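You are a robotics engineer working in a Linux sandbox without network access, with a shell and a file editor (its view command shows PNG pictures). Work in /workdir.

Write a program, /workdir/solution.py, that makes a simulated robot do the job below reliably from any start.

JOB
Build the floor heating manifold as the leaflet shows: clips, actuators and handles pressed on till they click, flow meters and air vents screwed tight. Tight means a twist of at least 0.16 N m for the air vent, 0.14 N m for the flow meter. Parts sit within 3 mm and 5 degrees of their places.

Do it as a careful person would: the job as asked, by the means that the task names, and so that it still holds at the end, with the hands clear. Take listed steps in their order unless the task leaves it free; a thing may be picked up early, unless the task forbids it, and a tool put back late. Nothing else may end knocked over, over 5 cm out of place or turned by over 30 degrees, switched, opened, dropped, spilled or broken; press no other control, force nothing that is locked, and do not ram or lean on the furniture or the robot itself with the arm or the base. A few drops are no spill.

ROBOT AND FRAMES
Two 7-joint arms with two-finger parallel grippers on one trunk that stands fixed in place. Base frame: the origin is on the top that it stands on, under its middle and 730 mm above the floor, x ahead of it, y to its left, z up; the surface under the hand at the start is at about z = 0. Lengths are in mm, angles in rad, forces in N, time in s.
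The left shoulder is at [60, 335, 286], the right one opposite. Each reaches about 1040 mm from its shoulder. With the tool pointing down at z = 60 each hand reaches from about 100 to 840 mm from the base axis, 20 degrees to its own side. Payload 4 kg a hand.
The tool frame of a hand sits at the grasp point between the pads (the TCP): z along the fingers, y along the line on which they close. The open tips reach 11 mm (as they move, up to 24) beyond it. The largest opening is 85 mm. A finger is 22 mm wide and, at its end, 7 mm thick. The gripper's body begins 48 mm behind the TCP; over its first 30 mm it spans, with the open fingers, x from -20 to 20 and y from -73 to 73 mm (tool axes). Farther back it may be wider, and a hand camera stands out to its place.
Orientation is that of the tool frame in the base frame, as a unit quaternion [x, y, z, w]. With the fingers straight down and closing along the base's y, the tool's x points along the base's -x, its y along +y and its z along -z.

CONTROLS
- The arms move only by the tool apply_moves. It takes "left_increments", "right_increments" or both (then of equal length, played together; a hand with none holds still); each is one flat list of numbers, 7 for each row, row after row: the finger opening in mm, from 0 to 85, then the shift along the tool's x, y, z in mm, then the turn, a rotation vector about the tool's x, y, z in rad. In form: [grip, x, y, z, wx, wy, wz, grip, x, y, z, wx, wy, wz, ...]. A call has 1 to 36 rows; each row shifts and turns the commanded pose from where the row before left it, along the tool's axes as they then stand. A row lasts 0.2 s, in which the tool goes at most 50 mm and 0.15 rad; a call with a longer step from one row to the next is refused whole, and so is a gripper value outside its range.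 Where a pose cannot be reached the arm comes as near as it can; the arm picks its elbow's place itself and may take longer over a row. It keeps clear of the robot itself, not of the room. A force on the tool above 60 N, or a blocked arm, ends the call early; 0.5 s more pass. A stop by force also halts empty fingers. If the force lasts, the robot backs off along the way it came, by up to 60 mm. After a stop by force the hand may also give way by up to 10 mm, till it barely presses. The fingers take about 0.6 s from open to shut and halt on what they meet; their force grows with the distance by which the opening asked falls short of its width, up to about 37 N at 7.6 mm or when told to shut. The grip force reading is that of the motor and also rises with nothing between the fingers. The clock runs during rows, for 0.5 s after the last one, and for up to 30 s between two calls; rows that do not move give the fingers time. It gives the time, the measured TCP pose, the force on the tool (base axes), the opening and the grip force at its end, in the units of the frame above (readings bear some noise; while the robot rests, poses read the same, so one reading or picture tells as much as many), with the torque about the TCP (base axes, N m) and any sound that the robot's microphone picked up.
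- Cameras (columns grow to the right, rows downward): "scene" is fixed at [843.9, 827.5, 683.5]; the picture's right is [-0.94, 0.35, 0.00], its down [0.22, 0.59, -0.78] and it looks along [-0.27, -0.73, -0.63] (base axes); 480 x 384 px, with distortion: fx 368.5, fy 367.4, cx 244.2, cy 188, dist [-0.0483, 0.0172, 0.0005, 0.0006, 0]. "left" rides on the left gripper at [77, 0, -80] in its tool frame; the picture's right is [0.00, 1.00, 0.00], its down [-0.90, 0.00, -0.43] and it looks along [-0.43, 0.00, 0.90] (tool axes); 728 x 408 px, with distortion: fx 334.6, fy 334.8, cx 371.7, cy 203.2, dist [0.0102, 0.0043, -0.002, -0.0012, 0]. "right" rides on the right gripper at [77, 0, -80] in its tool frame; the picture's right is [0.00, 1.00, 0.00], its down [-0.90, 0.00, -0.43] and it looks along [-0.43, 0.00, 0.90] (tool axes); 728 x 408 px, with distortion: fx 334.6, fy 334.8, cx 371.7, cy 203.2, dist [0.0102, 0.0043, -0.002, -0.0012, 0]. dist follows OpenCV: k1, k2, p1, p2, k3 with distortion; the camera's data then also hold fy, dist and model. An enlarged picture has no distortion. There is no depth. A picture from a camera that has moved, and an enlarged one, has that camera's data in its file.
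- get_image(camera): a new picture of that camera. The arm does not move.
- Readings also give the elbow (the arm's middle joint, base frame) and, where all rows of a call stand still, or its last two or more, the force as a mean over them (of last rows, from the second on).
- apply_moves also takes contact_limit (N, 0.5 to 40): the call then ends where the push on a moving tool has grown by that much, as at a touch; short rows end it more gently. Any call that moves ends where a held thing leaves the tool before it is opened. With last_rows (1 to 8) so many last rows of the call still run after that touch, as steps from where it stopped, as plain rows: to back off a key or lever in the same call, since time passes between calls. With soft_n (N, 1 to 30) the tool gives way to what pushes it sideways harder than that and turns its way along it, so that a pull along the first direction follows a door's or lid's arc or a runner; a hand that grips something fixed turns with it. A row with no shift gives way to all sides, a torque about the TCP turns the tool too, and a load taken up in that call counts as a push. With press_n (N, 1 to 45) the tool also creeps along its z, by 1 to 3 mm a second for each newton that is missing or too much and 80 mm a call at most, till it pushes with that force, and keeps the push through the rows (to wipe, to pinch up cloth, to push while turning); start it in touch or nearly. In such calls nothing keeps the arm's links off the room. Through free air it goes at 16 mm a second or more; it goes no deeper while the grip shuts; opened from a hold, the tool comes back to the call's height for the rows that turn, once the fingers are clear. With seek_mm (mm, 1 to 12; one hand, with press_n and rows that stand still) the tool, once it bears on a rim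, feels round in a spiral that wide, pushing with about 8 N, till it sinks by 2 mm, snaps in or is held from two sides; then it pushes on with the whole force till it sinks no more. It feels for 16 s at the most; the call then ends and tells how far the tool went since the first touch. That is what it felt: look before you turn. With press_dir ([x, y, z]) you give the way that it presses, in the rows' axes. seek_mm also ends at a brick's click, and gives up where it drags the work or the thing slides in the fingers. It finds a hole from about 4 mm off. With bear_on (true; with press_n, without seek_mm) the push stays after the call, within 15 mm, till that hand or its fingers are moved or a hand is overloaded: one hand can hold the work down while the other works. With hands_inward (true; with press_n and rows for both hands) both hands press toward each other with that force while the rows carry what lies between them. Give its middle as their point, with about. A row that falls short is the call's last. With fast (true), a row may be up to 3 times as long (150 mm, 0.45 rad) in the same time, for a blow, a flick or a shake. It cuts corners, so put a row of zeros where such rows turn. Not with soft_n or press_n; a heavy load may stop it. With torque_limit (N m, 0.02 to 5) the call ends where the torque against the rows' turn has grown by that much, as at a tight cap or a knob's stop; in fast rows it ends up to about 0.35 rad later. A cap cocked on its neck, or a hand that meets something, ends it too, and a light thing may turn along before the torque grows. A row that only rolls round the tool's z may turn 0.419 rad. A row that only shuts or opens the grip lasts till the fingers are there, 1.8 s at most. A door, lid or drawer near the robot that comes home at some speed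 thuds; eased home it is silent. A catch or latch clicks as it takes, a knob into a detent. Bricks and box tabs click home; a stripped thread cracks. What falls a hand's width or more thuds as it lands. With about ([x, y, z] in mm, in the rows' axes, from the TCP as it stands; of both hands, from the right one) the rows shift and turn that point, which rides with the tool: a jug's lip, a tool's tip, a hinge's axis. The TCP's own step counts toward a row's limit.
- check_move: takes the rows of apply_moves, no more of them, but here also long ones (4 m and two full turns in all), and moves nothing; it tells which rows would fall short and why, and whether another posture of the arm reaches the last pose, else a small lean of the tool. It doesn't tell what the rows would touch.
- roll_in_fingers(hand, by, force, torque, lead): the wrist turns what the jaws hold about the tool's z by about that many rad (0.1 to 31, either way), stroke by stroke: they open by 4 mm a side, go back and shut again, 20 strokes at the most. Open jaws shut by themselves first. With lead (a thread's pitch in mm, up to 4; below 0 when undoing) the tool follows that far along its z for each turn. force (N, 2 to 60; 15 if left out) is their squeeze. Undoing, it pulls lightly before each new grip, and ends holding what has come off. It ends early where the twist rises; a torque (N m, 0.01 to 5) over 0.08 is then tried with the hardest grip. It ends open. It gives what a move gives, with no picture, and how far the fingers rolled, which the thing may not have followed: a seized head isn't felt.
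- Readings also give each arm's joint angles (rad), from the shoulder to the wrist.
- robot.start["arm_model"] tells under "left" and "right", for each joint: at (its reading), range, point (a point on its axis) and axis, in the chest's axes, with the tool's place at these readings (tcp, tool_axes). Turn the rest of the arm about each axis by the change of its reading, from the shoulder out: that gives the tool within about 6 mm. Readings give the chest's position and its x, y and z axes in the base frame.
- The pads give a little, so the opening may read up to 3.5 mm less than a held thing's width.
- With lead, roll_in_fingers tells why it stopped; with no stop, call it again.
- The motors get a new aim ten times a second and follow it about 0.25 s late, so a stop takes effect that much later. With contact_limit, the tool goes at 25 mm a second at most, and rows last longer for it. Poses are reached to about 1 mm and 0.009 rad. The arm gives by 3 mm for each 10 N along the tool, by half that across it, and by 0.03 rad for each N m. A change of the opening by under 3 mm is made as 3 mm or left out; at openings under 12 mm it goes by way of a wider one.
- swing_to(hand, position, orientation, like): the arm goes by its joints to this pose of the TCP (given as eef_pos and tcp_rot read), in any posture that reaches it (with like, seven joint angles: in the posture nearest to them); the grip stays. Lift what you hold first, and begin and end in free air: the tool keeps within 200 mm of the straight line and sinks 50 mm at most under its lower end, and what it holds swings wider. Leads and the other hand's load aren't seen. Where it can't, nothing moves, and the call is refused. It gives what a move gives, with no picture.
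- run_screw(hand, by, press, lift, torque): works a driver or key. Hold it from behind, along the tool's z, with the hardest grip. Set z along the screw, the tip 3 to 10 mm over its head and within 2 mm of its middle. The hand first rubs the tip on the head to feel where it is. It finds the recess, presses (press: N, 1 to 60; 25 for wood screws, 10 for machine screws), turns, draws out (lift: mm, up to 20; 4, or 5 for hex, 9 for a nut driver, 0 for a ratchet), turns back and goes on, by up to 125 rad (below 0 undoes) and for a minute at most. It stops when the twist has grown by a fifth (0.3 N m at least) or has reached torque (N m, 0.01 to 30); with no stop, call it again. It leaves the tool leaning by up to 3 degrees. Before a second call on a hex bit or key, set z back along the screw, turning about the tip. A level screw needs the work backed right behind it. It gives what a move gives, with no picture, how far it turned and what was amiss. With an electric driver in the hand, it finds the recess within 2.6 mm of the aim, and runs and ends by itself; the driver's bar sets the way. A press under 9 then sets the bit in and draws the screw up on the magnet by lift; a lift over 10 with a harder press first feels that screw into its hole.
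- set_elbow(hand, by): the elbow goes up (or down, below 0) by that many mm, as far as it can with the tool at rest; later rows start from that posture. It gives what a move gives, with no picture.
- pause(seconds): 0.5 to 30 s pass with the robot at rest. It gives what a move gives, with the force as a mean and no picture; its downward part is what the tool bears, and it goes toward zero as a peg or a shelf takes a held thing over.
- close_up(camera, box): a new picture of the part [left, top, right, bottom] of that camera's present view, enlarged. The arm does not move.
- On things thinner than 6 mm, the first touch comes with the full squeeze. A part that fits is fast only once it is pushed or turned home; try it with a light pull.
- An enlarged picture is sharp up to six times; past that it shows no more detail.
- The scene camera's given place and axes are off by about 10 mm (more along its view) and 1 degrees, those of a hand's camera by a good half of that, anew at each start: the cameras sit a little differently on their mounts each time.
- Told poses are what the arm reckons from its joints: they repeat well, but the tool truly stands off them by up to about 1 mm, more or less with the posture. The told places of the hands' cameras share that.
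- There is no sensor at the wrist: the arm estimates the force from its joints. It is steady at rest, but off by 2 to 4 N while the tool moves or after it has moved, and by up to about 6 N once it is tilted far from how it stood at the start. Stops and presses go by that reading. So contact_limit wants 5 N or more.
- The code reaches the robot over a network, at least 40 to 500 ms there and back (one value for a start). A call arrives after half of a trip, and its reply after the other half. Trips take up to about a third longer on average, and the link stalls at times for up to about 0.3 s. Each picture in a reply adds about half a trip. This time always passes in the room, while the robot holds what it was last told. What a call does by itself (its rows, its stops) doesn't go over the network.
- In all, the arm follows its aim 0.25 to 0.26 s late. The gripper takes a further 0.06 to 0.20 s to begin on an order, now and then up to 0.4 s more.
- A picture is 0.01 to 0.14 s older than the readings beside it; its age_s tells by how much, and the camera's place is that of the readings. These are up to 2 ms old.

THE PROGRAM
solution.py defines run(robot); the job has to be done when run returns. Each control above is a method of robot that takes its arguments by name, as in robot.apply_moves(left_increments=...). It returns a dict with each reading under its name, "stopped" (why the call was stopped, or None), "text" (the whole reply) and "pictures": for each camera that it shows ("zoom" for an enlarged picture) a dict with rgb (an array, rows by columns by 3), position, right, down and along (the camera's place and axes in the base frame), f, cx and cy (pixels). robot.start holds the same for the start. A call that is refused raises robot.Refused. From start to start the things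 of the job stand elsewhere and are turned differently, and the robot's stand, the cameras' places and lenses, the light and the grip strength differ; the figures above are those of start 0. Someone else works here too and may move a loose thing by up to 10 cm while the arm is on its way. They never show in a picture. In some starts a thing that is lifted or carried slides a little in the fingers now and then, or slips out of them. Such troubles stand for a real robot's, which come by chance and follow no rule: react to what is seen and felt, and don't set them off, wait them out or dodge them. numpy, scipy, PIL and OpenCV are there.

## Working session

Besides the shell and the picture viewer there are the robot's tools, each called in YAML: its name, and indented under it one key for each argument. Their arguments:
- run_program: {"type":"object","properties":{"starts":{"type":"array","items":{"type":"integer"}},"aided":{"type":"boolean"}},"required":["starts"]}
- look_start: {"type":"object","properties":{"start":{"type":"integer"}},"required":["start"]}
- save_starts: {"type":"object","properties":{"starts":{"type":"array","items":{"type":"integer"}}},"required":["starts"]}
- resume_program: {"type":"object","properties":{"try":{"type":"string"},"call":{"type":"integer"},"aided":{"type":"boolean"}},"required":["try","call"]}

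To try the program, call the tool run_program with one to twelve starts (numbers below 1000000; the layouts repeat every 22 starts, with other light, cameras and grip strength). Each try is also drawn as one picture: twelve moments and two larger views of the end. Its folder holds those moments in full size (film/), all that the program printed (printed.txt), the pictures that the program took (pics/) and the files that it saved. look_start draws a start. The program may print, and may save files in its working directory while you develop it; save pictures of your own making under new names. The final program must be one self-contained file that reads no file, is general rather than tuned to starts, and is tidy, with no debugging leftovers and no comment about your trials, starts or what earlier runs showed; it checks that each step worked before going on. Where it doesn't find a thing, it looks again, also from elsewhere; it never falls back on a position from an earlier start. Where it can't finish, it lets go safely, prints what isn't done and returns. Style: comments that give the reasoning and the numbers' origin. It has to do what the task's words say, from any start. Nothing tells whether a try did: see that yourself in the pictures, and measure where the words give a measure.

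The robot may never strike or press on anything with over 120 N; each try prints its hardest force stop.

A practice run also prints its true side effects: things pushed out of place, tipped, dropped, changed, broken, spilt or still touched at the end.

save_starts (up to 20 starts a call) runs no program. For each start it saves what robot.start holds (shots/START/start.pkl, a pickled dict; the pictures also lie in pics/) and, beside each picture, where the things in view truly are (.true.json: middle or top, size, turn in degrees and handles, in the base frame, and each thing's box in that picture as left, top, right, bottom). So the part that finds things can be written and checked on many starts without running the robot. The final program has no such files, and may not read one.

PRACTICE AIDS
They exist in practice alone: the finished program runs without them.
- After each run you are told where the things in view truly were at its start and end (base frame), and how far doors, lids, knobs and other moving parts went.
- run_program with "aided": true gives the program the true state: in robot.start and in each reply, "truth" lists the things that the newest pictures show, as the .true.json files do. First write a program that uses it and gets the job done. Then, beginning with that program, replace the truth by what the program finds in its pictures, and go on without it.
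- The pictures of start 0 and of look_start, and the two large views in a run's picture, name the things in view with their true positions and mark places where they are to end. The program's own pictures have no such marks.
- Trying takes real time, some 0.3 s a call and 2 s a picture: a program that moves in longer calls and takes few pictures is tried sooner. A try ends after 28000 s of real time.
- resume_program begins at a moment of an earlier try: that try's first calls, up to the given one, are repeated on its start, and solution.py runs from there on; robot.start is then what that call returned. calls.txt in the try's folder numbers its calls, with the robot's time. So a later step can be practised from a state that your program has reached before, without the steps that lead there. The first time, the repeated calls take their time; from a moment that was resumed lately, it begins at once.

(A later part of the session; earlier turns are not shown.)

```bash
cd /workdir; cat dev/45_arm.py dev/50_plan.py
```

```text
# ---------------------------------------------------------------------------------------------
# An arm.  Its shoulder and wrist are ball joints, so its postures can be worked out directly; the
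# lengths and the joints' ranges are those of the robot's arm model.
# ---------------------------------------------------------------------------------------------

UPPER_ARM, FOREARM, HAND = 420.8, 314.4, 309.5
JOINT_RANGE = np.array([(-3.054, 3.054), (-2.199, 2.199), (-3.054, 3.054), (0.035, 2.531), (-3.054, 3.054), (-2.042, 2.042), (-3.054, 3.054)])
SWIVELS = np.radians(np.arange(-45, 61, 15))  # of the elbow, from straight up toward its own side
DOWN = turn(Y, np.pi)  # fingers down, the camera on the robot's side
UNREACHABLE = 100.0


class Stuck(Exception):
    """A move can't be made, or didn't do what it was meant to."""


def zyz(M):
    return np.stack([np.arctan2(M[..., 1, 2], M[..., 0, 2]), np.arccos(M[..., 2, 2].clip(-1, 1)), np.arctan2(M[..., 2, 1], -M[..., 2, 0])], axis=-1)


class Arm:
    def __init__(self, robot, side):
        self.robot, self.side = robot, side
        self.sign = 1 if side == 'left' else -1
        self.shoulder = np.array([60, 335 * self.sign, 286.0])
        self.senses = np.array([-self.sign, 1, self.sign, 1, self.sign, 1, self.sign])
        self.camera, self.grip = Camera(), 85
        self.load = self.grasp = None  # what the fingers hold, posed in the tool's frame, and how they took it
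        self.whole = None  # the last picture that wasn't enlarged
        self.note(robot.start)
        self.aim = self.tool  # the commanded pose, on which the next rows build

    def note(self, reply):
        position, quaternion, self.joints, self.force, self.torque, self.opening = (
            np.array(reply[f'{self.side}_{name}'], float)
            for name in ('eef_pos', 'tcp_rot', 'joint angles', 'contact_force', 'ft_torque', 'opening'))
        self.tool = pose(position, Rotation.from_quat(quaternion).as_matrix())
        self.rested = False
        return reply

    @property
    def points(self):
        """The gripper with its load."""
        if self.load is None:
            return hand_points(self.grip)
        return np.vstack([hand_points(int(self.opening)), apply(self.load.T, self.load.kind.shape.skin)]).astype(np.float32)

    def postures(self, T):
        """The joint angles for each swivel and either flip of the wrist, and how awkward each is."""
        line = T[:3, 3] - HAND * T[:3, 2] - self.shoulder
        span = np.linalg.norm(line)
        bend = np.arccos(np.clip((span ** 2 - UPPER_ARM ** 2 - FOREARM ** 2) / (2 * UPPER_ARM * FOREARM), -1, 0.9999))
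        lift = np.arctan2(FOREARM * np.sin(bend), UPPER_ARM + FOREARM * np.cos(bend))
        line = line / span
        up = unit(Z - line[2] * line)
        across = np.outer(np.cos(SWIVELS), up) + np.outer(np.sin(SWIVELS), self.sign * np.cross(up, line))
        hinge = np.cross(across, line)
        upper, fore = (np.stack([np.sin(a) * line - np.cos(a) * across, hinge, np.cos(a) * line + np.sin(a) * across], axis=2)
                       for a in (lift, lift - bend))
        arm = np.column_stack([zyz(upper), np.full(len(SWIVELS), bend)])
        wrist = zyz(fore.transpose(0, 2, 1) @ T[:3, :3] * [-1, -1, 1])
        joints = np.vstack([np.hstack([arm, w]) for w in (wrist, wrap(wrist * [1, -1, 1] + [np.pi, 0, np.pi]))]) * self.senses
        spare = np.minimum(joints - JOINT_RANGE[:, 0], JOINT_RANGE[:, 1] - joints).min(1)
        awkward = 5 * np.maximum(0.4 - spare, 0) + 0.4 * np.abs(np.tile(SWIVELS, 2) - 0.15) + 0.8 * (joints[:, 5] < 0)
        return joints, awkward + UNREACHABLE * (spare < 0.1)

    def posture(self, *poses):
        """The easiest posture at the first of some poses from which rows reach the others, and its cost."""
        joints, awkward = map(np.array, zip(*map(self.postures, poses)))
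        costs = awkward.max(0) + UNREACHABLE * (np.abs(joints - joints[0]).max((0, 2)) > 1.5)
        return joints[0, costs.argmin()], costs.min()

    def cost(self, *poses):
        return self.posture(*poses)[1]

    def tool_at(self, joints):
        q = joints * self.senses
        T = shift(*self.shoulder) @ pose(R=Rotation.from_euler('ZYZ', q[:3]).as_matrix()) @ shift(z=UPPER_ARM) @ turn(Y, q[3])
        return T @ shift(z=FOREARM) @ pose(R=Rotation.from_euler('ZYZ', q[4:] + [0, 0, np.pi]).as_matrix()) @ shift(z=HAND)

    def fly(self, relief, T, *later):
        """Goes to a pose, in a posture that also suits the later ones; over things, if they are in the way."""
        goal, cost = self.posture(T, *later)
        if cost >= UNREACHABLE:
            raise Stuck('a pose is out of reach')
        points = self.points
        for height in (0, 40, 90, 160, 250):
            route = [self.joints, *(self.lifted(*end, height) for end in ((self.aim, self.joints), (T, goal)) if height), goal]
            legs = [np.linspace(a, b, int(np.abs(a - b).max() / 0.025) + 2) for a, b in zip(route, route[1:])]
            rises = [relief.rise(self.tool_at(q), points) for leg in legs for q in leg[::2]] + [relief.rise(T, points)]
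            if max(rises) < max(-12, rises[0] + 3, rises[-1] + 3):
                break
        else:
            raise Stuck('there is no free way')
        # Rows are quicker than a swing, but they can't flip the wrist, and they leave the elbow to the arm.
        if len({q[5] > 0 for q in route}) == 1:
            self.follow([[self.tool_at(q) for q in leg] for leg in legs], T)
            if self.is_at(T, 2.5) and (cost < 1.2 or np.abs(self.joints - goal).max() < 0.2):
                return
            route = [self.joints, goal]
        for a, b in zip(route, route[1:]):
            # Short pieces keep the tool near their straight line, as swing_to asks.
            for q in np.linspace(a, b, int(np.abs(a - b)[:6].max() / 0.8) + 2)[1:]:
                self.swing(T if np.allclose(q, goal) else self.tool_at(q), q)

    def is_at(self, T, mm):
        way = inv(self.tool) @ T
        return np.linalg.norm(way[:3, 3]) < mm and np.linalg.norm(rotvec(way)) < mm / 100

    def follow(self, legs, T):
        """Goes by rows along some legs of poses, bent so that they begin at the aim and end at T."""
        first, last = inv(legs[0][0]) @ self.aim, inv(legs[-1][-1]) @ T
        bends = iter(np.linspace(*([*D[:3, 3], *rotvec(D)] for D in (first, last)), sum(map(len, legs))))
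        poses = [self.aim]
        for leg in legs:
            leg = [W @ nudge(next(bends)) for W in leg]
            for W, after in zip(leg, leg[1:]):
                step = inv(poses[-1]) @ after
                if np.linalg.norm(step[:3, 3]) > 48 or np.linalg.norm(rotvec(step)) > 0.145:
                    poses.append(W)
            poses += [leg[-1]] * 2  # the still row keeps the lagging arm from cutting the corner
        rows = [[*step[:3, 3], *rotvec(step)] for step in (inv(A) @ B for A, B in zip(poses, poses[1:] + [T]))]
        for i in range(0, len(rows), 36):
            self.aim = (poses + [T])[min(i + 36, len(rows))]
            stopped = self.play(rows[i:i + 36])['stopped']
            if stopped:
                raise Stuck(f'a move was stopped: {stopped}')
        self.rested = True

    def lifted(self, T, joints, height):
        """A posture like the given one with the tool that much higher, drawn in where the arm is too short."""
        inward = unit((self.shoulder - T[:3, 3]) * [1, 1, 0])
        options = [self.postures(shift(*(d * inward + height * Z)) @ T) for d in (0, 40, 80, 130, -40, -80)]
        q, awkward = map(np.concatenate, zip(*options))
        return q[(awkward + np.abs(q - joints).sum(1) + np.repeat(np.arange(len(options)), len(q) // len(options))).argmin()]

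    def swing(self, T, like):
        try:
            reply = self.note(self.robot.swing_to(hand=self.side, position=T[:3, 3].tolist(), like=like.tolist(),
                                                  orientation=Rotation.from_matrix(T[:3, :3]).as_quat().tolist()))
        except self.robot.Refused as why:
            raise Stuck(f'a swing was refused: {why}')
        self.aim = self.tool if reply['stopped'] else T
        if not self.is_at(T, 5):
            raise Stuck('a swing fell short')

    def play(self, rows, **options):
        flat = [float(x) for row in rows for x in (self.grip, *row)]
        reply = self.note(self.robot.apply_moves(**{f'{self.side}_increments': flat}, **options))
        if reply['stopped'] or 'press_n' in options:
            self.aim = self.tool
        return reply

    def slide(self, T, step=20, **options):
        """Goes straight to a pose in rows of step mm; tells whether it got there without a stop."""
        way = inv(self.aim) @ T
        count = min(36, int(max(np.linalg.norm(way[:3, 3]) / step, np.linalg.norm(rotvec(way)) / 0.05)) + 1)
        twist = rotvec(way) / count
        self.aim = T
        stopped = self.play([(*turn(twist, -i)[:3, :3] @ way[:3, 3] / count, *twist) for i in range(count)], **options)['stopped']
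        if not stopped and not self.is_at(T, 8):
            self.aim = self.tool
            raise Stuck('a move fell short')
        return not stopped

    def stay(self, rows, **options):
        return self.play(np.zeros((rows, 6)), **options)

    def fingers(self, opening):
        if opening != self.grip:
            self.grip = opening
            self.stay(1)

    @property
    def holds(self):
        """Whether the fingers are still held apart; the pads give by up to 3.5 mm."""
        return self.load is not None and self.opening > max(self.grasp.width - 3.5, 1.5)

    def look(self, point=None, size=None):
        """A picture; with a point, an enlarged one that shows about size mm round it."""
        if not self.rested:  # the arm lags its aim, and a picture lags the readings
            self.stay(1)
            self.rested = True
        if point is None:
            self.whole = View(self.robot.get_image(camera=self.side)['pictures'][self.side], self.camera, self.tool[:3, 3], self.opening)
            return self.whole
        limits, q = np.array(self.whole.rgba.shape[1::-1]), apply(inv(self.tool @ self.camera.mount), point)
        half = limits / 2 * np.clip(size * self.whole.f / q[2] / limits[1], 1 / 6, 1)
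        middle = np.clip(self.whole.pixels(q), half, limits - half)
        reply = self.robot.close_up(camera=self.side, box=[int(x) for x in (*(middle - half), *(middle + half))])
        return View(reply['pictures']['zoom'], self.camera, self.tool[:3, 3], self.opening, 0.9 * q[2])
# ---------------------------------------------------------------------------------------------
# Planning.  A part is fitted with a grip from straight above.  One that lies is first stood up: it
# is taken with the hand leaning one way, and put down with the hand leaning the other way.
# ---------------------------------------------------------------------------------------------

@dataclasses.dataclass
class Grasp:
    tool: np.ndarray  # in the part's frame
    width: float
    opening: int
    cost: float = 0.0
    up: np.ndarray = None  # the part's direction that points up once it is put down


def top_grasps(kind, x=0.0):
    height, width, opening = kind.hold
    turns = np.arange(0, 2 * np.pi, np.pi / (12 if kind.fold == ROUND else 1))
    return [Grasp(shift(x, 0, height) @ turn(Z, a) @ DOWN, width, opening) for a in turns]


def lowest(corners, directions):
    return (corners @ np.transpose(directions)).min(0)


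def turning_grasps(thing, ups, ground):
    """Grasps that clear the ground both as a part lies now and with one of ups pointing up."""
    kind, now, found = thing.kind, thing.T[2, :3], []
    floors = lowest(kind.shape.corners, ups)
    sideways, deep = np.meshgrid(np.arange(-12, 13, 4), np.arange(-8, 25, 1.0), indexing='ij')
    for line, width, patch in kind.pinches:
        slope, tip, opening = abs(line @ now), tip_of(width), int(width) + 16
        if slope > 0.65:
            continue
        hand = np.vstack([box_corners(boxes).reshape(-1, 3) for boxes in (finger_boxes(width), finger_boxes(opening))]
                         + [box_corners(HAND_BOXES + [[-6] * 3, [6] * 3]).reshape(-1, 3)])
        for y, lean in itertools.product((line, -line), np.radians(np.arange(-65, 66, 5))):
            z = apply(turn(y, lean), unit((line @ now) * line - now))
            R = np.column_stack([np.cross(y, z), y, z])
            tilts, slopes = np.arccos(np.clip(-ups @ z, -1, 1)), np.abs(ups @ y)
            k = (tilts + 2 * slopes).argmin()
            if tilts[k] > 1.2 or slopes[k] > 0.3:
                continue
            # The pads are 22 wide and 37 long, and a part is safe only 1 mm within their rim.
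            places = patch.mean(0) + sideways[..., None] * R[:, 0] + (deep[..., None] - tip) * z
            on_pad = (patch - places[..., None, :]) @ R
            held = (np.abs(on_pad[..., 0]) < 10) & (np.abs(on_pad[..., 2] - tip + 18.5) < 17.5)
            spread = np.hypot(*(np.where(held, on_pad[..., i], -99).max(2) - np.where(held, on_pad[..., i], 99).min(2) for i in (0, 2)))
            spread *= held.any(2)
            centre = (held @ patch) / np.maximum(held.sum(2), 1)[..., None]
            clear = np.minimum(places @ now + lowest(hand, [now @ R]) + thing.T[2, 3] - ground,
                               places @ ups[k] + lowest(hand, [ups[k] @ R]) - floors[k])
            costs = (0.25 * np.maximum(14 - spread, 0) + 0.03 * np.abs(sideways) + 0.4 * np.maximum(3.5 - clear, 0)
                     + 0.03 * np.linalg.norm(centre - kind.shape.middle, axis=2)
                     + 0.1 * np.maximum(np.where(held, on_pad[..., 2], 99).min(2) - tip + 9, 0)
                     + UNREACHABLE * ((spread < 5) | (clear < HEADROOM + 0.1)))
            costs += 8 / width + 3 * (slope + slopes[k]) + 2 * sum(max(a - 0.5, 0) ** 2 for a in (abs(lean), tilts[k]))
            # Shallower grasps than the best are kept as well, for where something is in the fingers' way.
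            found += [Grasp(pose(places[i, j], R), width, opening, costs[i, j], ups[k])
                      for i, best in enumerate(costs.argmin(1)) for j in range(best, -1, -2) if costs[i, j] < UNREACHABLE]
    return sorted(found, key=lambda grasp: grasp.cost)


def only_pads_touch(kind, grasp):
    """Whether the rest of a part keeps clear of the closing fingers and of the palm."""
    boxes = np.vstack([finger_boxes(w) for w in (grasp.width + 2, grasp.opening)] + [HAND_BOXES]) + [[-2, 0, -2], [2, 0, 2]]
    q = apply(inv(grasp.tool), kind.shape.skin)[:, None]
    return not ((q > boxes[:, 0]) & (q < boxes[:, 1])).all(2).any()


def crowding(room):
    """The cost of a margin: parts are placed to about a mm, so 2 mm is the least that will do."""
    return np.interp(room, [0, 2, 4, 6, 9], [UNREACHABLE, 2.5, 0.9, 0.3, 0])


class Planner:
    """Ways to take one thing and to put it down, among the others as they now stand."""

    def __init__(self, bench, thing):
        self.bench, self.thing = bench, thing
        self.others = Relief(bench, bench.besides(thing))
        self.all = Relief(bench, bench.besides(thing) + [thing])

    def free(self, grasps):
        """Yields the grasps with room for the open and the closed fingers, at a narrower opening if need be."""
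        for first in range(0, len(grasps), 200):
            found = []
            for width, opening in {(grasp.width, grasp.opening) for grasp in grasps[first:first + 200]}:
                group = [grasp for grasp in grasps[first:first + 200] if grasp.width == width]
                poses = np.array([self.thing.T @ grasp.tool for grasp in group])
                shut = self.others.room(poses, hand_points(int(width)))
                for size in (opening, opening - 6):
                    room = np.minimum(shut, self.all.room(poses, hand_points(size)))
                    found += [dataclasses.replace(grasp, opening=size, cost=grasp.cost + cost)
                              for grasp, cost in zip(group, crowding(room)) if cost < UNREACHABLE]
            yield from sorted(found, key=lambda grasp: grasp.cost)

    def picks(self, arms, grasps, also=lambda arm, grasp: 0):
        """(cost, arm, grasp) for the best grasps that an arm can reach, best first."""
        found, easy = [], {}
        for grasp in grasps:
            way = grasp.tool[:3, :3].tobytes()
            if way not in easy:
                easy[way] = [arm for arm in arms if arm.cost(self.thing.T @ grasp.tool) < UNREACHABLE]
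        for grasp in self.free([grasp for grasp in grasps if easy[grasp.tool[:3, :3].tobytes()]]):
            if only_pads_touch(self.thing.kind, grasp):
                T = self.thing.T @ grasp.tool
                for arm in easy[grasp.tool[:3, :3].tobytes()]:
                    cost = grasp.cost + arm.cost(raised(T, 60), T) + also(arm, grasp)
                    found += [(cost, arm, grasp)] * bool(cost < UNREACHABLE)
            if len(found) >= 150:
                break
        return sorted(found, key=lambda pick: pick[0])

    def spots(self, arm, toward):
        """(cost, point) for free places on level ground, well within reach and on the way to a point."""
        bench = self.bench
        points = apply(bench.frame, [(x, y, 0) for x in range(-560, 440, 20) for y in range(-220, 200, 20)])
        on_mat, near_mat = (bench.within(points, MAT, margin) for margin in (32, -32))
        points[:, 2] = MAT_TOP * on_mat
        room, reach = self.others.elbow_room(points), np.linalg.norm((points - arm.shoulder)[:, :2], axis=1)
        way = sum(np.linalg.norm((points - end)[:, :2], axis=1) for end in (self.thing.middle, toward))
        costs = way / 300 + np.maximum(75 - room, 0) / 12 + 1.0 * ~on_mat + np.maximum(np.abs(reach - 480) - 100, 0) / 40
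        costs[(near_mat & ~on_mat) | (room < 42)] = UNREACHABLE
        best = []
        for i in np.argsort(costs):
            if costs[i] < UNREACHABLE and len(best) < 14 and all(np.linalg.norm(points[i] - p) > 35 for _, p in best):
                best.append((costs[i], points[i]))
        return best

    def put_downs(self, arm, grasp, spots):
        """The best tool pose to let go at, with the grasp's side up, and its cost."""
        shape = self.thing.kind.shape
        rest = tip_onto(grasp.up, Z) @ shift(*-shape.middle)
        rest = raised(rest, -apply(rest, shape.corners)[:, 2].min()) @ grasp.tool
        yaws = np.radians(np.arange(0, 360, 15))
        poses = np.concatenate([level_poses(point, yaws) @ rest for _, point in spots])
        costs = np.repeat([cost for cost, _ in spots], len(yaws)) + 2 * crowding(self.others.room(poses, hand_points(grasp.opening)) - 3)
        picked = arm.posture(self.thing.T @ grasp.tool)[0]
        for i in np.flatnonzero(costs < UNREACHABLE):
            joints, cost = arm.posture(poses[i])
            # A part that still lies is easier to stand up later if its top points at the arm.
            away = (poses[i] @ inv(grasp.tool))[:2, 2] @ unit(poses[i, :2, 3] - arm.shoulder[:2])
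            costs[i] += cost + 0.15 * np.abs(joints - picked).sum() + max(away, 0)
        for i in np.argsort(costs)[:20]:
            if arm.cost(raised(poses[i], 60), poses[i]) < UNREACHABLE:
                return poses[i], costs[i]
        return None, UNREACHABLE

    def move(self, arms, ups, toward):
        """(cost, arm, grasp, tool pose to let go at) that leaves the thing on a free place with one of ups up."""
        ground = self.bench.ground(apply(self.thing.T, self.thing.kind.shape.corners)).min()
        picks = self.picks(arms, turning_grasps(self.thing, np.reshape(ups, (-1, 3)), ground))
        spots = {arm: self.spots(arm, toward) for arm in arms}
        plans, tried = [], []
        for cost, arm, grasp in picks:
            if spots[arm] and len(plans) < 3 and not any(a is arm and np.allclose(R, grasp.tool[:3, :3]) for a, R in tried):
                tried.append((arm, grasp.tool[:3, :3]))
                T, more = self.put_downs(arm, grasp, spots[arm])
                plans += [(cost + more, arm, grasp, T)] * bool(more < UNREACHABLE)
        return min(plans, key=lambda plan: plan[0], default=None)


def sight(point, distance, yaw, lean=(0, 0, 0)):
    """The tool's pose from which the camera looks straight at a point."""
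    return shift(*point) @ turn(lean) @ turn(Z, yaw) @ DOWN @ shift(*-apply(Camera.TOLD, distance * Z))


def viewpoints(arm, relief, point, distance, yaws):
    """(cost, pose) from which an arm can look at a point; it leans in or out where it has to."""
    outward, found = np.cross(unit((point - arm.shoulder) * [1, 1, 0]), Z), []
    for yaw in yaws:
        for lean in (0, 0.2, -0.2, 0.4, -0.4, 0.6, 0.8):
            for back in (0, 40, 80, 140, 200):
                T = sight(point, distance + back, yaw, lean * outward)
                if relief.rise(T, hand_points(85)) < -25:
                    cost = arm.cost(T) + 2 * abs(lean) + back / 80
                    found += [(cost, T)] * bool(cost < UNREACHABLE)
                    break
    return found
```

```bash
cd /workdir; cat dev/60_job.py
```

```text
# ---------------------------------------------------------------------------------------------
# The job.
# ---------------------------------------------------------------------------------------------

@dataclasses.dataclass
class Seat:
    """Where a part goes: on which bar, how far along it, and how high its underside is over the bar's top."""

    kind: Kind
    bar: str
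    x: float
    height: float

    def __str__(self):
        return f'{self.kind.name} at {self.x:.0f} mm on the {BARS[self.bar].name}'


SEATS = ([Seat(CLIP, bar, x, -22.3) for bar in BAR_Y for x in (-SADDLE_X, SADDLE_X)]
         + [Seat(METER, 'red', x, 4) for x in PORTS_X]
         + [Seat(VENT, bar, VENT_X, 4) for bar in BAR_Y]
         + [Seat(ACTUATOR, 'blue', x, 4) for x in PORTS_X]
         + [Seat(HANDLES[bar], bar, SPINDLE_X, 6) for bar in BAR_Y]
         + [Seat(THERMOMETERS[bar], bar, POCKET_X, 3) for bar in BAR_Y])

# The wrist's twist reads to about 0.05 N m, so the twist asked for lies well over what counts as tight.
TIGHT = {METER: 0.14 + 0.11, VENT: 0.16 + 0.11}


class Job:
    def __init__(self, robot):
        self.robot, self.bench = robot, None
        self.arms = [Arm(robot, 'left'), Arm(robot, 'right')]
        self.busy = list(self.arms)  # the arms that aren't parked
        self.bars_to_do, self.to_do = list(BAR_Y), list(SEATS)

    # ----- Moving about -----

    def relief(self):
        return Relief(self.bench, self.bench.besides()) if self.bench and self.bench.bars else Unseen

    def park(self, arm):
        """Takes an arm up and out to its own side."""
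        if arm in self.busy:
            yaw = np.clip(arm.sign * wrap(yaw_of(arm.aim @ DOWN) - arm.sign * 2.5) + 2.5, 0.5, 4) * arm.sign
            arm.fly(self.relief(), shift(380, 560 * arm.sign, 330) @ turn(Z, yaw) @ DOWN)
            self.busy.remove(arm)

    def use(self, arm):
        for other in self.arms:
            if other is not arm:
                self.park(other)
        self.busy = [arm]
        return arm

    def hover(self, arm, relief, T, least=45):
        """Goes to above a pose, where the hand and its load are clear of all that is near."""
        top = raised(T, max(relief.rise(T, arm.points) + 14, least))
        self.use(arm).fly(relief, top, T)
        return top[2, 3] - T[2, 3]

    # ----- Looking -----

    def view(self, arm, point, distance, yaw):
        relief, options = self.relief(), []
        for off in (0, -0.3, 0.3, -0.6, 0.6, -1, 1):
            options += [(cost + 2 * abs(off), T) for cost, T in viewpoints(arm, relief, point, distance, [yaw + off])]
        if not options:
            raise Stuck('a place is out of sight')
        self.use(arm).fly(relief, min(options, key=lambda option: option[0])[1])
        return arm.look()

    def views_round(self, arm, x, y, distance, quarters):
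        """Pictures of a place in the kit's frame, with the hand turned outward by so many quarter turns."""
        point, ahead = apply(self.bench.frame, (x, y, MAT_TOP)), yaw_of(self.bench.frame) - np.pi / 2
        return [self.view(arm, point, distance, ahead + arm.sign * quarter * np.pi / 2) for quarter in quarters]

    def survey(self):
        """Finds the plate, calibrates the cameras on it, and finds all the rest."""
        for arm in self.arms:
            arm.slide(raised(arm.aim, max(330 - arm.aim[2, 3], 1)))
        wide, plates = {}, []
        for arm in self.arms:
            places = ((480, 0), (480, 220 * arm.sign), (480, -180 * arm.sign), (640, 0), (330, 0))
            sightings = (find_plate(self.view(arm, np.array([x, y, 0]), 460, 0.4 * arm.sign)) for x, y in places)
            plate = plates[0] if plates else next(filter(None, sightings), None)
            if not plate:
                raise Stuck('the plate is nowhere to be seen')
            self.bench = Bench(plate)
            views = self.views_round(arm, 0, -40, 430, (0, 1, 2))
            seen = [(view, plate) for view in views if (plate := find_plate(view))]
            if len(seen) < 2:
                raise Stuck('the plate shows too badly to calibrate on')
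            plate, _ = calibrate(*zip(*seen))
            wide[arm] = views + self.views_round(arm, 330 * arm.sign, -20, 430, (3, 2, 1, 0))
            fit(plate, wide[arm], (3, 2, 2, 1.5, 1, 0.8, 0.6, 0.5), LEVEL, calibrate=True)
            plates.append(plate)
        views = sum(wide.values(), [])
        for view in views:
            view.forget()
        fit(plates[0], views, doubt=LEVEL)
        self.bench = bench = Bench(plates[0])
        bench.furniture.append(find_leaflet(views, bench)[0])
        middle = [view for arm in self.arms for view in wide[arm][:3]]
        bench.bars = {colour: find_bar(colour, middle, bench) for colour in BAR_Y}
        for arm in self.arms:
            self.update(wide[arm][3:], apply(bench.frame, (400 * arm.sign, 0, 0)), 350)
        self.update(middle, bench.frame[:3, 3], 280)
        # Now that nothing is in doubt below, closer pictures settle how each camera is tilted.
        for arm in self.arms[::-1]:
            close = [self.views_round(arm, x * arm.sign, -30, 220, [quarter])[0] for x, quarter in ((110, 0.5), (-60, 2))]
            fit(Thing(PLATE, bench.plate.T), wide[arm] + close, (1.5, 1, 0.8, 0.6, 0.5), LEVEL, calibrate=True)

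    def update(self, views, centre, radius, doubted=()):
        """Brings what is known of the loose parts near a point up to date from new pictures.

        Parts that are still plainly where they were stay; the doubted ones must also beat other poses.
        """
        bench = self.bench
        near = [t for t in bench.loose if np.linalg.norm((t.middle - centre)[:2]) < radius and sum(v.sees(t.middle[None])[0] for v in views) > 1]
        for thing in near:
            refine(thing, [v for v in views if v.sees(thing.middle[None])[0]], bench.besides(thing, bench.woodwork))
        rivals = [t for t in near if t.quality < SURE or t in doubted]
        bench.loose = [t for t in bench.loose if t not in rivals]
        kinds = list(dict.fromkeys(seat.kind for seat in self.to_do))
        found = find_parts(views, bench, centre, radius, bench.besides(bench.woodwork), kinds, rivals)
        for thing in near + found:
            settle(thing, bench)
        for view in views:
            view.forget()
        # There are no more parts than seats; of more, the least sure are gone from there or never were.
        things = sorted(bench.loose + found, key=lambda t: -t.quality)
        bench.loose = [t for kind in kinds for t in [t for t in things if t.kind is kind][:1 + sum(s.kind is kind for s in self.to_do)]]

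    def inspect(self, point, doubted=(), radius=110):
        """Looks closely at a place from three sides."""
        relief, views = self.relief(), []
        options = {arm: viewpoints(arm, relief, point, 200, np.radians(np.arange(0, 360, 30))) for arm in self.arms}
        arm = min(self.arms, key=lambda arm: sum(sorted([cost for cost, _ in options[arm]] + [9] * 16)[:16]) - 6 * (arm in self.busy))
        if not options[arm]:
            raise Stuck('a place is out of sight')
        self.use(arm).fingers(85)
        for _ in range(3):
            def cost(option):
                apart = [angle_between((option[1] @ Camera.TOLD)[:3, 2], view.pose[:3, 2]) for view in views]
                return option[0] + 0.1 * np.abs(arm.posture(option[1])[0] - arm.joints).sum() + 8 * sum(max(0.75 - a, 0) for a in apart)

            arm.fly(relief, min(options[arm], key=cost)[1])
            views.append(arm.look())
        self.update(views, point, radius, doubted)
        for thing in self.bench.loose:
            thing.checked = np.linalg.norm((thing.middle - point)[:2]) < 25 or thing.checked

    def search(self, kind, thorough):
        """Looks for a missing part, over the whole table."""
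        def found():
            return any(t.kind is kind for t in self.bench.loose)

        places = [(x, y, 330, 230) for x in (330, -330, 0, -560) for y in (-130, 110)] if thorough else [(x, -20, 400, 350) for x in (330, -360, 0)]
        for x, y, distance, radius in places:
            point = apply(self.bench.frame, (x, y, 0))
            arm = min(self.arms, key=lambda arm: np.linalg.norm(point - arm.shoulder))
            self.use(arm).fingers(85)
            with contextlib.suppress(Stuck):
                self.update(self.views_round(arm, x, y, distance, (0, 1, 2, 3)), point, radius)
            if found():
                return True
        return False

    # ----- Taking and putting down -----

    def take(self, arm, thing, grasp):
        thing.checked = False
        self.use(arm).fingers(grasp.opening)
        height = self.hover(arm, self.relief(), thing.T @ grasp.tool)
        # A last look, in the posture of the grasp, takes out the arm's own error and shows if the part was moved.
        seen = Thing(thing.kind, thing.T)
        refine(seen, [arm.look(thing.middle, 2 * thing.kind.shape.radius + 50)], self.bench.besides(thing, self.bench.woodwork), doubt=LEVEL)
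        if seen.quality < GOOD + 0.05 or not is_same(thing.kind, seen.T, thing.T, 4, 0.15):
            raise Stuck(f'the {thing.kind.name} is not where it was')
        thing.T = seen.T
        T = raised(thing.T @ grasp.tool, 0.6)  # the arm ends a descent about that much low
        if not arm.is_at(raised(T, height), 2):
            arm.slide(raised(T, height))
        if not arm.slide(T, 4, contact_limit=8) and arm.tool[2, 3] > T[2, 3] + 1.5:
            raise Stuck(f'the hand met something on its way down to the {thing.kind.name}')
        arm.fingers(0)
        if abs(arm.opening - grasp.width) > 3.2:
            arm.fingers(grasp.opening)
            raise Stuck(f'the fingers missed the {thing.kind.name}')
        # The pads centre the part between them; the other ways it stays as far off as the tool is.
        off = (inv(arm.tool) @ thing.T @ grasp.tool)[:3, 3] * [1, 0, 1]
        arm.load, arm.grasp = Thing(thing.kind, shift(*off) @ inv(grasp.tool)), grasp
        self.bench.loose = [t for t in self.bench.loose if t is not thing]
        arm.slide(raised(arm.aim, height), 12)

    def check_load(self, arm):
        """Looks whether the part still sits in the fingers as it was taken; if it slid, notes how it sits now."""
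        load = arm.load
        if not arm.holds:
            raise Stuck(f'the {load.kind.name} slipped out of the fingers')
        view = arm.look(apply(arm.tool, load.middle), 2 * load.kind.shape.radius + 30)
        view.tool = np.eye(4)
        trials = [Thing(load.kind, shift(*down * arm.tool[2, :3] * [-1, 0, -1]) @ load.T) for down in (0, 4, 8)]
        seen = max(trials, key=lambda t: refine(t, [view], doubt=np.array([3, 0.5, 3, 0.01, 0.15, 0.01])))
        if seen.quality > GOOD and not is_same(load.kind, seen.T, load.T, 1.8, 0.06):
            load.T = seen.T

    def put_down(self, arm, T):
        """Sets the load down on the table, with the tool at about T."""
        goal = T @ inv(arm.grasp.tool)
        height = self.hover(arm, self.relief(), T, 25)
        self.check_load(arm)
        T = goal @ inv(arm.load.T)
        if arm.slide(raised(T, 7), 4, contact_limit=8):
            arm.slide(raised(T, -1.5), 1, contact_limit=5)
        if arm.tool[2, 3] > T[2, 3] + 5:
            raise Stuck(f'something is in the way of the {arm.load.kind.name}')
        thing = Thing(arm.load.kind, arm.tool @ arm.load.T)
        settle(thing, self.bench)
        thing.quality, thing.checked = SURE, thing.tilt < 0.1  # what lies may roll
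        self.bench.loose.append(thing)
        self.let_go(arm, max(Relief(self.bench, [thing]).rise(arm.tool, hand_points(arm.grasp.opening)) + 15, height))

    def let_go(self, arm, height):
        arm.fingers(arm.grasp.opening)
        arm.load = None
        arm.slide(raised(arm.aim, height), 12)

    def shift_part(self, plan, thing):
        _, arm, grasp, T = plan
        self.take(arm, thing, grasp)
        self.put_down(arm, T)

    def recover(self):
        """After a mishap: lifts the hand clear, puts down what it still holds, or looks for what it lost."""
        for arm in self.busy:
            if arm.load and not arm.holds:
                arm.load, where = None, arm.tool[:3, 3] * [1, 1, 0] + 25 * Z
                arm.slide(raised(arm.aim, 60))
                self.inspect(where, radius=160)
                continue
            arm.slide(raised(arm.aim, np.clip(self.relief().rise(arm.aim, arm.points) + 15, 1, 150)), 8)
            if arm.load and arm.load.kind in LOOSE:
                thing = Thing(arm.load.kind, arm.tool @ arm.load.T)
                ups = np.vstack([Z, *thing.kind.sides])
                arm.grasp = dataclasses.replace(arm.grasp, tool=inv(arm.load.T), up=ups[(ups @ arm.load.T[2, :3]).argmin()])
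                planner = Planner(self.bench, thing)
                spots = [spot for spot in planner.spots(arm, thing.middle) if np.linalg.norm((spot[1] - thing.middle)[:2]) > 50]
                T = planner.put_downs(arm, arm.grasp, spots)[0] if spots else None
                if T is None:
                    raise Stuck(f'there is no free place for the {thing.kind.name}')
                self.put_down(arm, T)

    # ----- Getting a part ready -----

    def fetch(self, seat):
        """Gets a part for a seat into a hand, upright and held from above; gives that arm."""
        bench, kind, home = self.bench, seat.kind, self.home(seat)
        for _ in range(14):
            things = [t for t in bench.loose if t.kind is kind]
            if not things:
                if not (self.search(kind, False) or self.search(kind, True)):
                    raise Stuck(f'no {kind.name} is to be found')
                continue
            thing = min(things, key=lambda t: self.effort(t, home)) if len(things) > 1 else things[0]
            if not thing.checked:
                self.inspect(thing.middle, [thing])
                continue
            planner = Planner(bench, thing)
            picks = self.top_picks(planner, home)
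            if picks:
                _, arm, grasp = picks[0]
                self.take(arm, thing, grasp)
                return arm
            plan = self.next_move(planner, home[:3, 3])
            if plan:
                self.shift_part(plan, thing)
            else:
                self.make_room(thing)
        raise Stuck(f'no {kind.name} could be stood up')

    def next_move(self, planner, toward):
        """The move that stands a part up, or else one that lays it where that is easier."""
        sides = planner.thing.kind.sides
        stand = planner.move(self.arms, Z, toward)
        if not len(sides) or (stand and stand[0] < 10):
            return stand
        lay = planner.move(self.arms, sides, toward)
        return lay if lay and (not stand or lay[0] + 5 < stand[0]) else stand

    def make_room(self, thing):
        """Takes away the nearest neighbour that can be taken."""
        near = sorted(self.bench.loose, key=lambda t: np.linalg.norm(t.middle - thing.middle))
        for other in near[1:4]:
            plan = self.next_move(Planner(self.bench, other), other.middle)
            if plan and not other.checked:
                return self.inspect(other.middle, [other])
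            if plan:
                return self.shift_part(plan, other)
        thing.checked = False
        raise Stuck(f'there is no way to take the {thing.kind.name}')

    def top_picks(self, planner, home):
        kind = planner.thing.kind
        if planner.thing.tilt > 0.45:
            return []
        reach = {arm: min(arm.cost(raised(T, 60), T) for T in self.tools_at(kind, home)) for arm in self.arms}

        def also(arm, grasp):
            turning = np.abs(arm.posture(planner.thing.T @ grasp.tool)[0] - arm.joints).sum()
            return reach[arm] + 0.05 * turning + 0.6 * (arm not in self.busy)

        return planner.picks(self.arms, top_grasps(kind), also)

    @staticmethod
    def tools_at(kind, home):
        """The two poses in which a hand holds a part at its place, closing across the bar."""
        return [home @ shift(z=kind.hold[0]) @ turn(Z, a) @ DOWN for a in (0, np.pi)]

    def effort(self, thing, home):
        """About how hard a part is to get at; one that has just been checked is preferred, a doubtful one isn't."""
        planner = Planner(self.bench, thing)
        plan = (0,) if self.top_picks(planner, home) else planner.move(self.arms, Z, home[:3, 3]) or (20 + thing.tilt,)
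        return plan[0] + 100 * max(SURE - thing.quality, 0) - 3 * thing.checked

    # ----- Fitting -----

    def home(self, seat):
        return self.bench.bars[seat.bar].T @ shift(seat.x, 0, seat.height)

    def lay_bar(self, colour):
        """Lifts a bar into its saddles."""
        bench = self.bench
        bar, home = bench.bars[colour], bench.frame @ shift(0, BAR_Y[colour], BAR_IN_SADDLES)
        # The valve puts the bar's balance 28 mm off its middle.
        options = [(arm.cost(bar.T @ grasp.tool, raised(home @ grasp.tool, 60), home @ grasp.tool) - (arm in self.busy), arm, grasp)
                   for arm in self.arms for grasp in top_grasps(bar.kind, -28)]
        _, arm, grasp = min(options, key=lambda option: option[0])
        self.take(arm, bar, grasp)
        T = home @ grasp.tool
        arm.slide(raised(T, 40), 25)  # its underside clears the saddles' cheeks from 18 mm on
        if not arm.holds:
            raise Stuck(f'the {bar.kind.name} slipped out of the fingers')
        arm.slide(raised(T, -5), 2.5, contact_limit=8)
        arm.slide(raised(arm.aim, -1))
        self.let_go(arm, 90)
        bar.T = home
        refine(bar, [arm.look()], doubt=LEVEL, spreads=(5, 3, 2, 1.2, 0.8, 0.5))
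        if bar.quality < GOOD or not is_same(bar.kind, bar.T, home, 1.8, 0.02):
            raise Stuck(f'the {bar.kind.name} lies off its place')

    def mount(self, arm, seat):
        """Puts the part in a hand on its seat and makes it fast."""
        bench, kind, load = self.bench, seat.kind, arm.load
        load.T = load.T @ arm.grasp.tool @ inv(top_grasps(kind)[0].tool)  # the same pose, but for the part's symmetry
        arm.grasp = dataclasses.replace(top_grasps(kind)[0], opening=kind.hold[2])
        home = self.home(seat)
        T = min(self.tools_at(kind, home), key=lambda T: arm.cost(raised(T, 60), T) + 0.1 * np.abs(arm.posture(T)[0] - arm.joints).sum())
        spin = inv(home) @ T @ inv(arm.grasp.tool)
        height = self.hover(arm, self.relief(), T, 30)
        self.check_load(arm)
        # The bar, seen from here, shows by how much the arm's reckoning is off in this posture.
        bar = Thing(BARS[seat.bar], bench.bars[seat.bar].T)
        fit(bar, [arm.look(home[:3, 3], 150)], (1.5, 1, 0.7, 0.5, 0.5), np.array([1, 1, 0.2, 0.001, 0.001, 0.002]),
            bench.fitted + [Thing(kind, arm.tool @ load.T)])
        T = bar.T @ shift(seat.x, 0, seat.height) @ spin @ inv(load.T)
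        arm.slide(raised(T, height - 10), 5)
        arm.slide(raised(T, -2), 1.6, contact_limit=5)
        if not arm.holds:
            raise Stuck(f'the {kind.name} slipped out of the fingers')
        if kind in TIGHT:
            self.screw(arm, T, TIGHT[kind])
        elif kind in THERMOMETERS.values():
            self.seek(arm, T, 2.5)
        else:
            self.press(arm, T)
        self.let_go(arm, height + 5)
        part = Thing(kind, home)
        refine(part, [arm.look(part.middle, 2 * kind.shape.radius + 50)], bench.fixed, doubt=np.array([2, 2, 2, 0.05, 0.05, 0.1]))
        bench.fitted.append(Thing(kind, home))

    def seek(self, arm, T, gap):
        """Feels for the seat if the part has touched more than gap mm above its place."""
        if arm.tool[2, 3] > T[2, 3] + gap:
            reply = arm.stay(3, press_n=9, seek_mm=4)
            arm.stay(2, press_n=2)
            if arm.tool[2, 3] > T[2, 3] + gap:
                raise Stuck(f'the {arm.load.kind.name} does not find its seat')
            return reply

    def press(self, arm, T):
        """Presses a part on, harder and harder, till it clicks."""
        def clicked(reply):
            return reply and 'snap' in reply['text']

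        done = clicked(self.seek(arm, T, 3.5))
        for force in (25, 36, 45):
            done = done or clicked(arm.stay(5, press_n=force))
        arm.stay(2, press_n=2)
        if not done:
            raise Stuck(f'the {arm.load.kind.name} does not click')

    def screw(self, arm, T, torque):
        """Turns a part till the twist rises to torque; its thread has three turns of 1.5 mm."""
        self.seek(arm, T, 7)
        for _ in range(3):
            reply = arm.note(self.robot.roll_in_fingers(hand=arm.side, by=31, force=20, torque=torque, lead=1.5))
            arm.aim = arm.tool
            if reply['stopped']:
                break

    def persist(self, what, step):
        """Does a step, with new attempts after mishaps."""
        for attempt in range(7):
            try:
                if attempt:
                    self.recover()
                return step()
            except Stuck as why:
                print(f'{what}: {why}')
        raise Stuck(f'{what}: gave up')

    def work(self):
        if not self.bench:
            self.survey()
        for colour in list(self.bars_to_do):
            self.persist(BARS[colour].name, lambda: self.lay_bar(colour))
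            self.bars_to_do.remove(colour)
        for seat in list(self.to_do):
            self.persist(seat, lambda: self.mount(self.fetch(seat), seat))
            self.to_do.remove(seat)
        for arm in self.arms:
            self.park(arm)


def run(robot):
    Job(robot).work()
```

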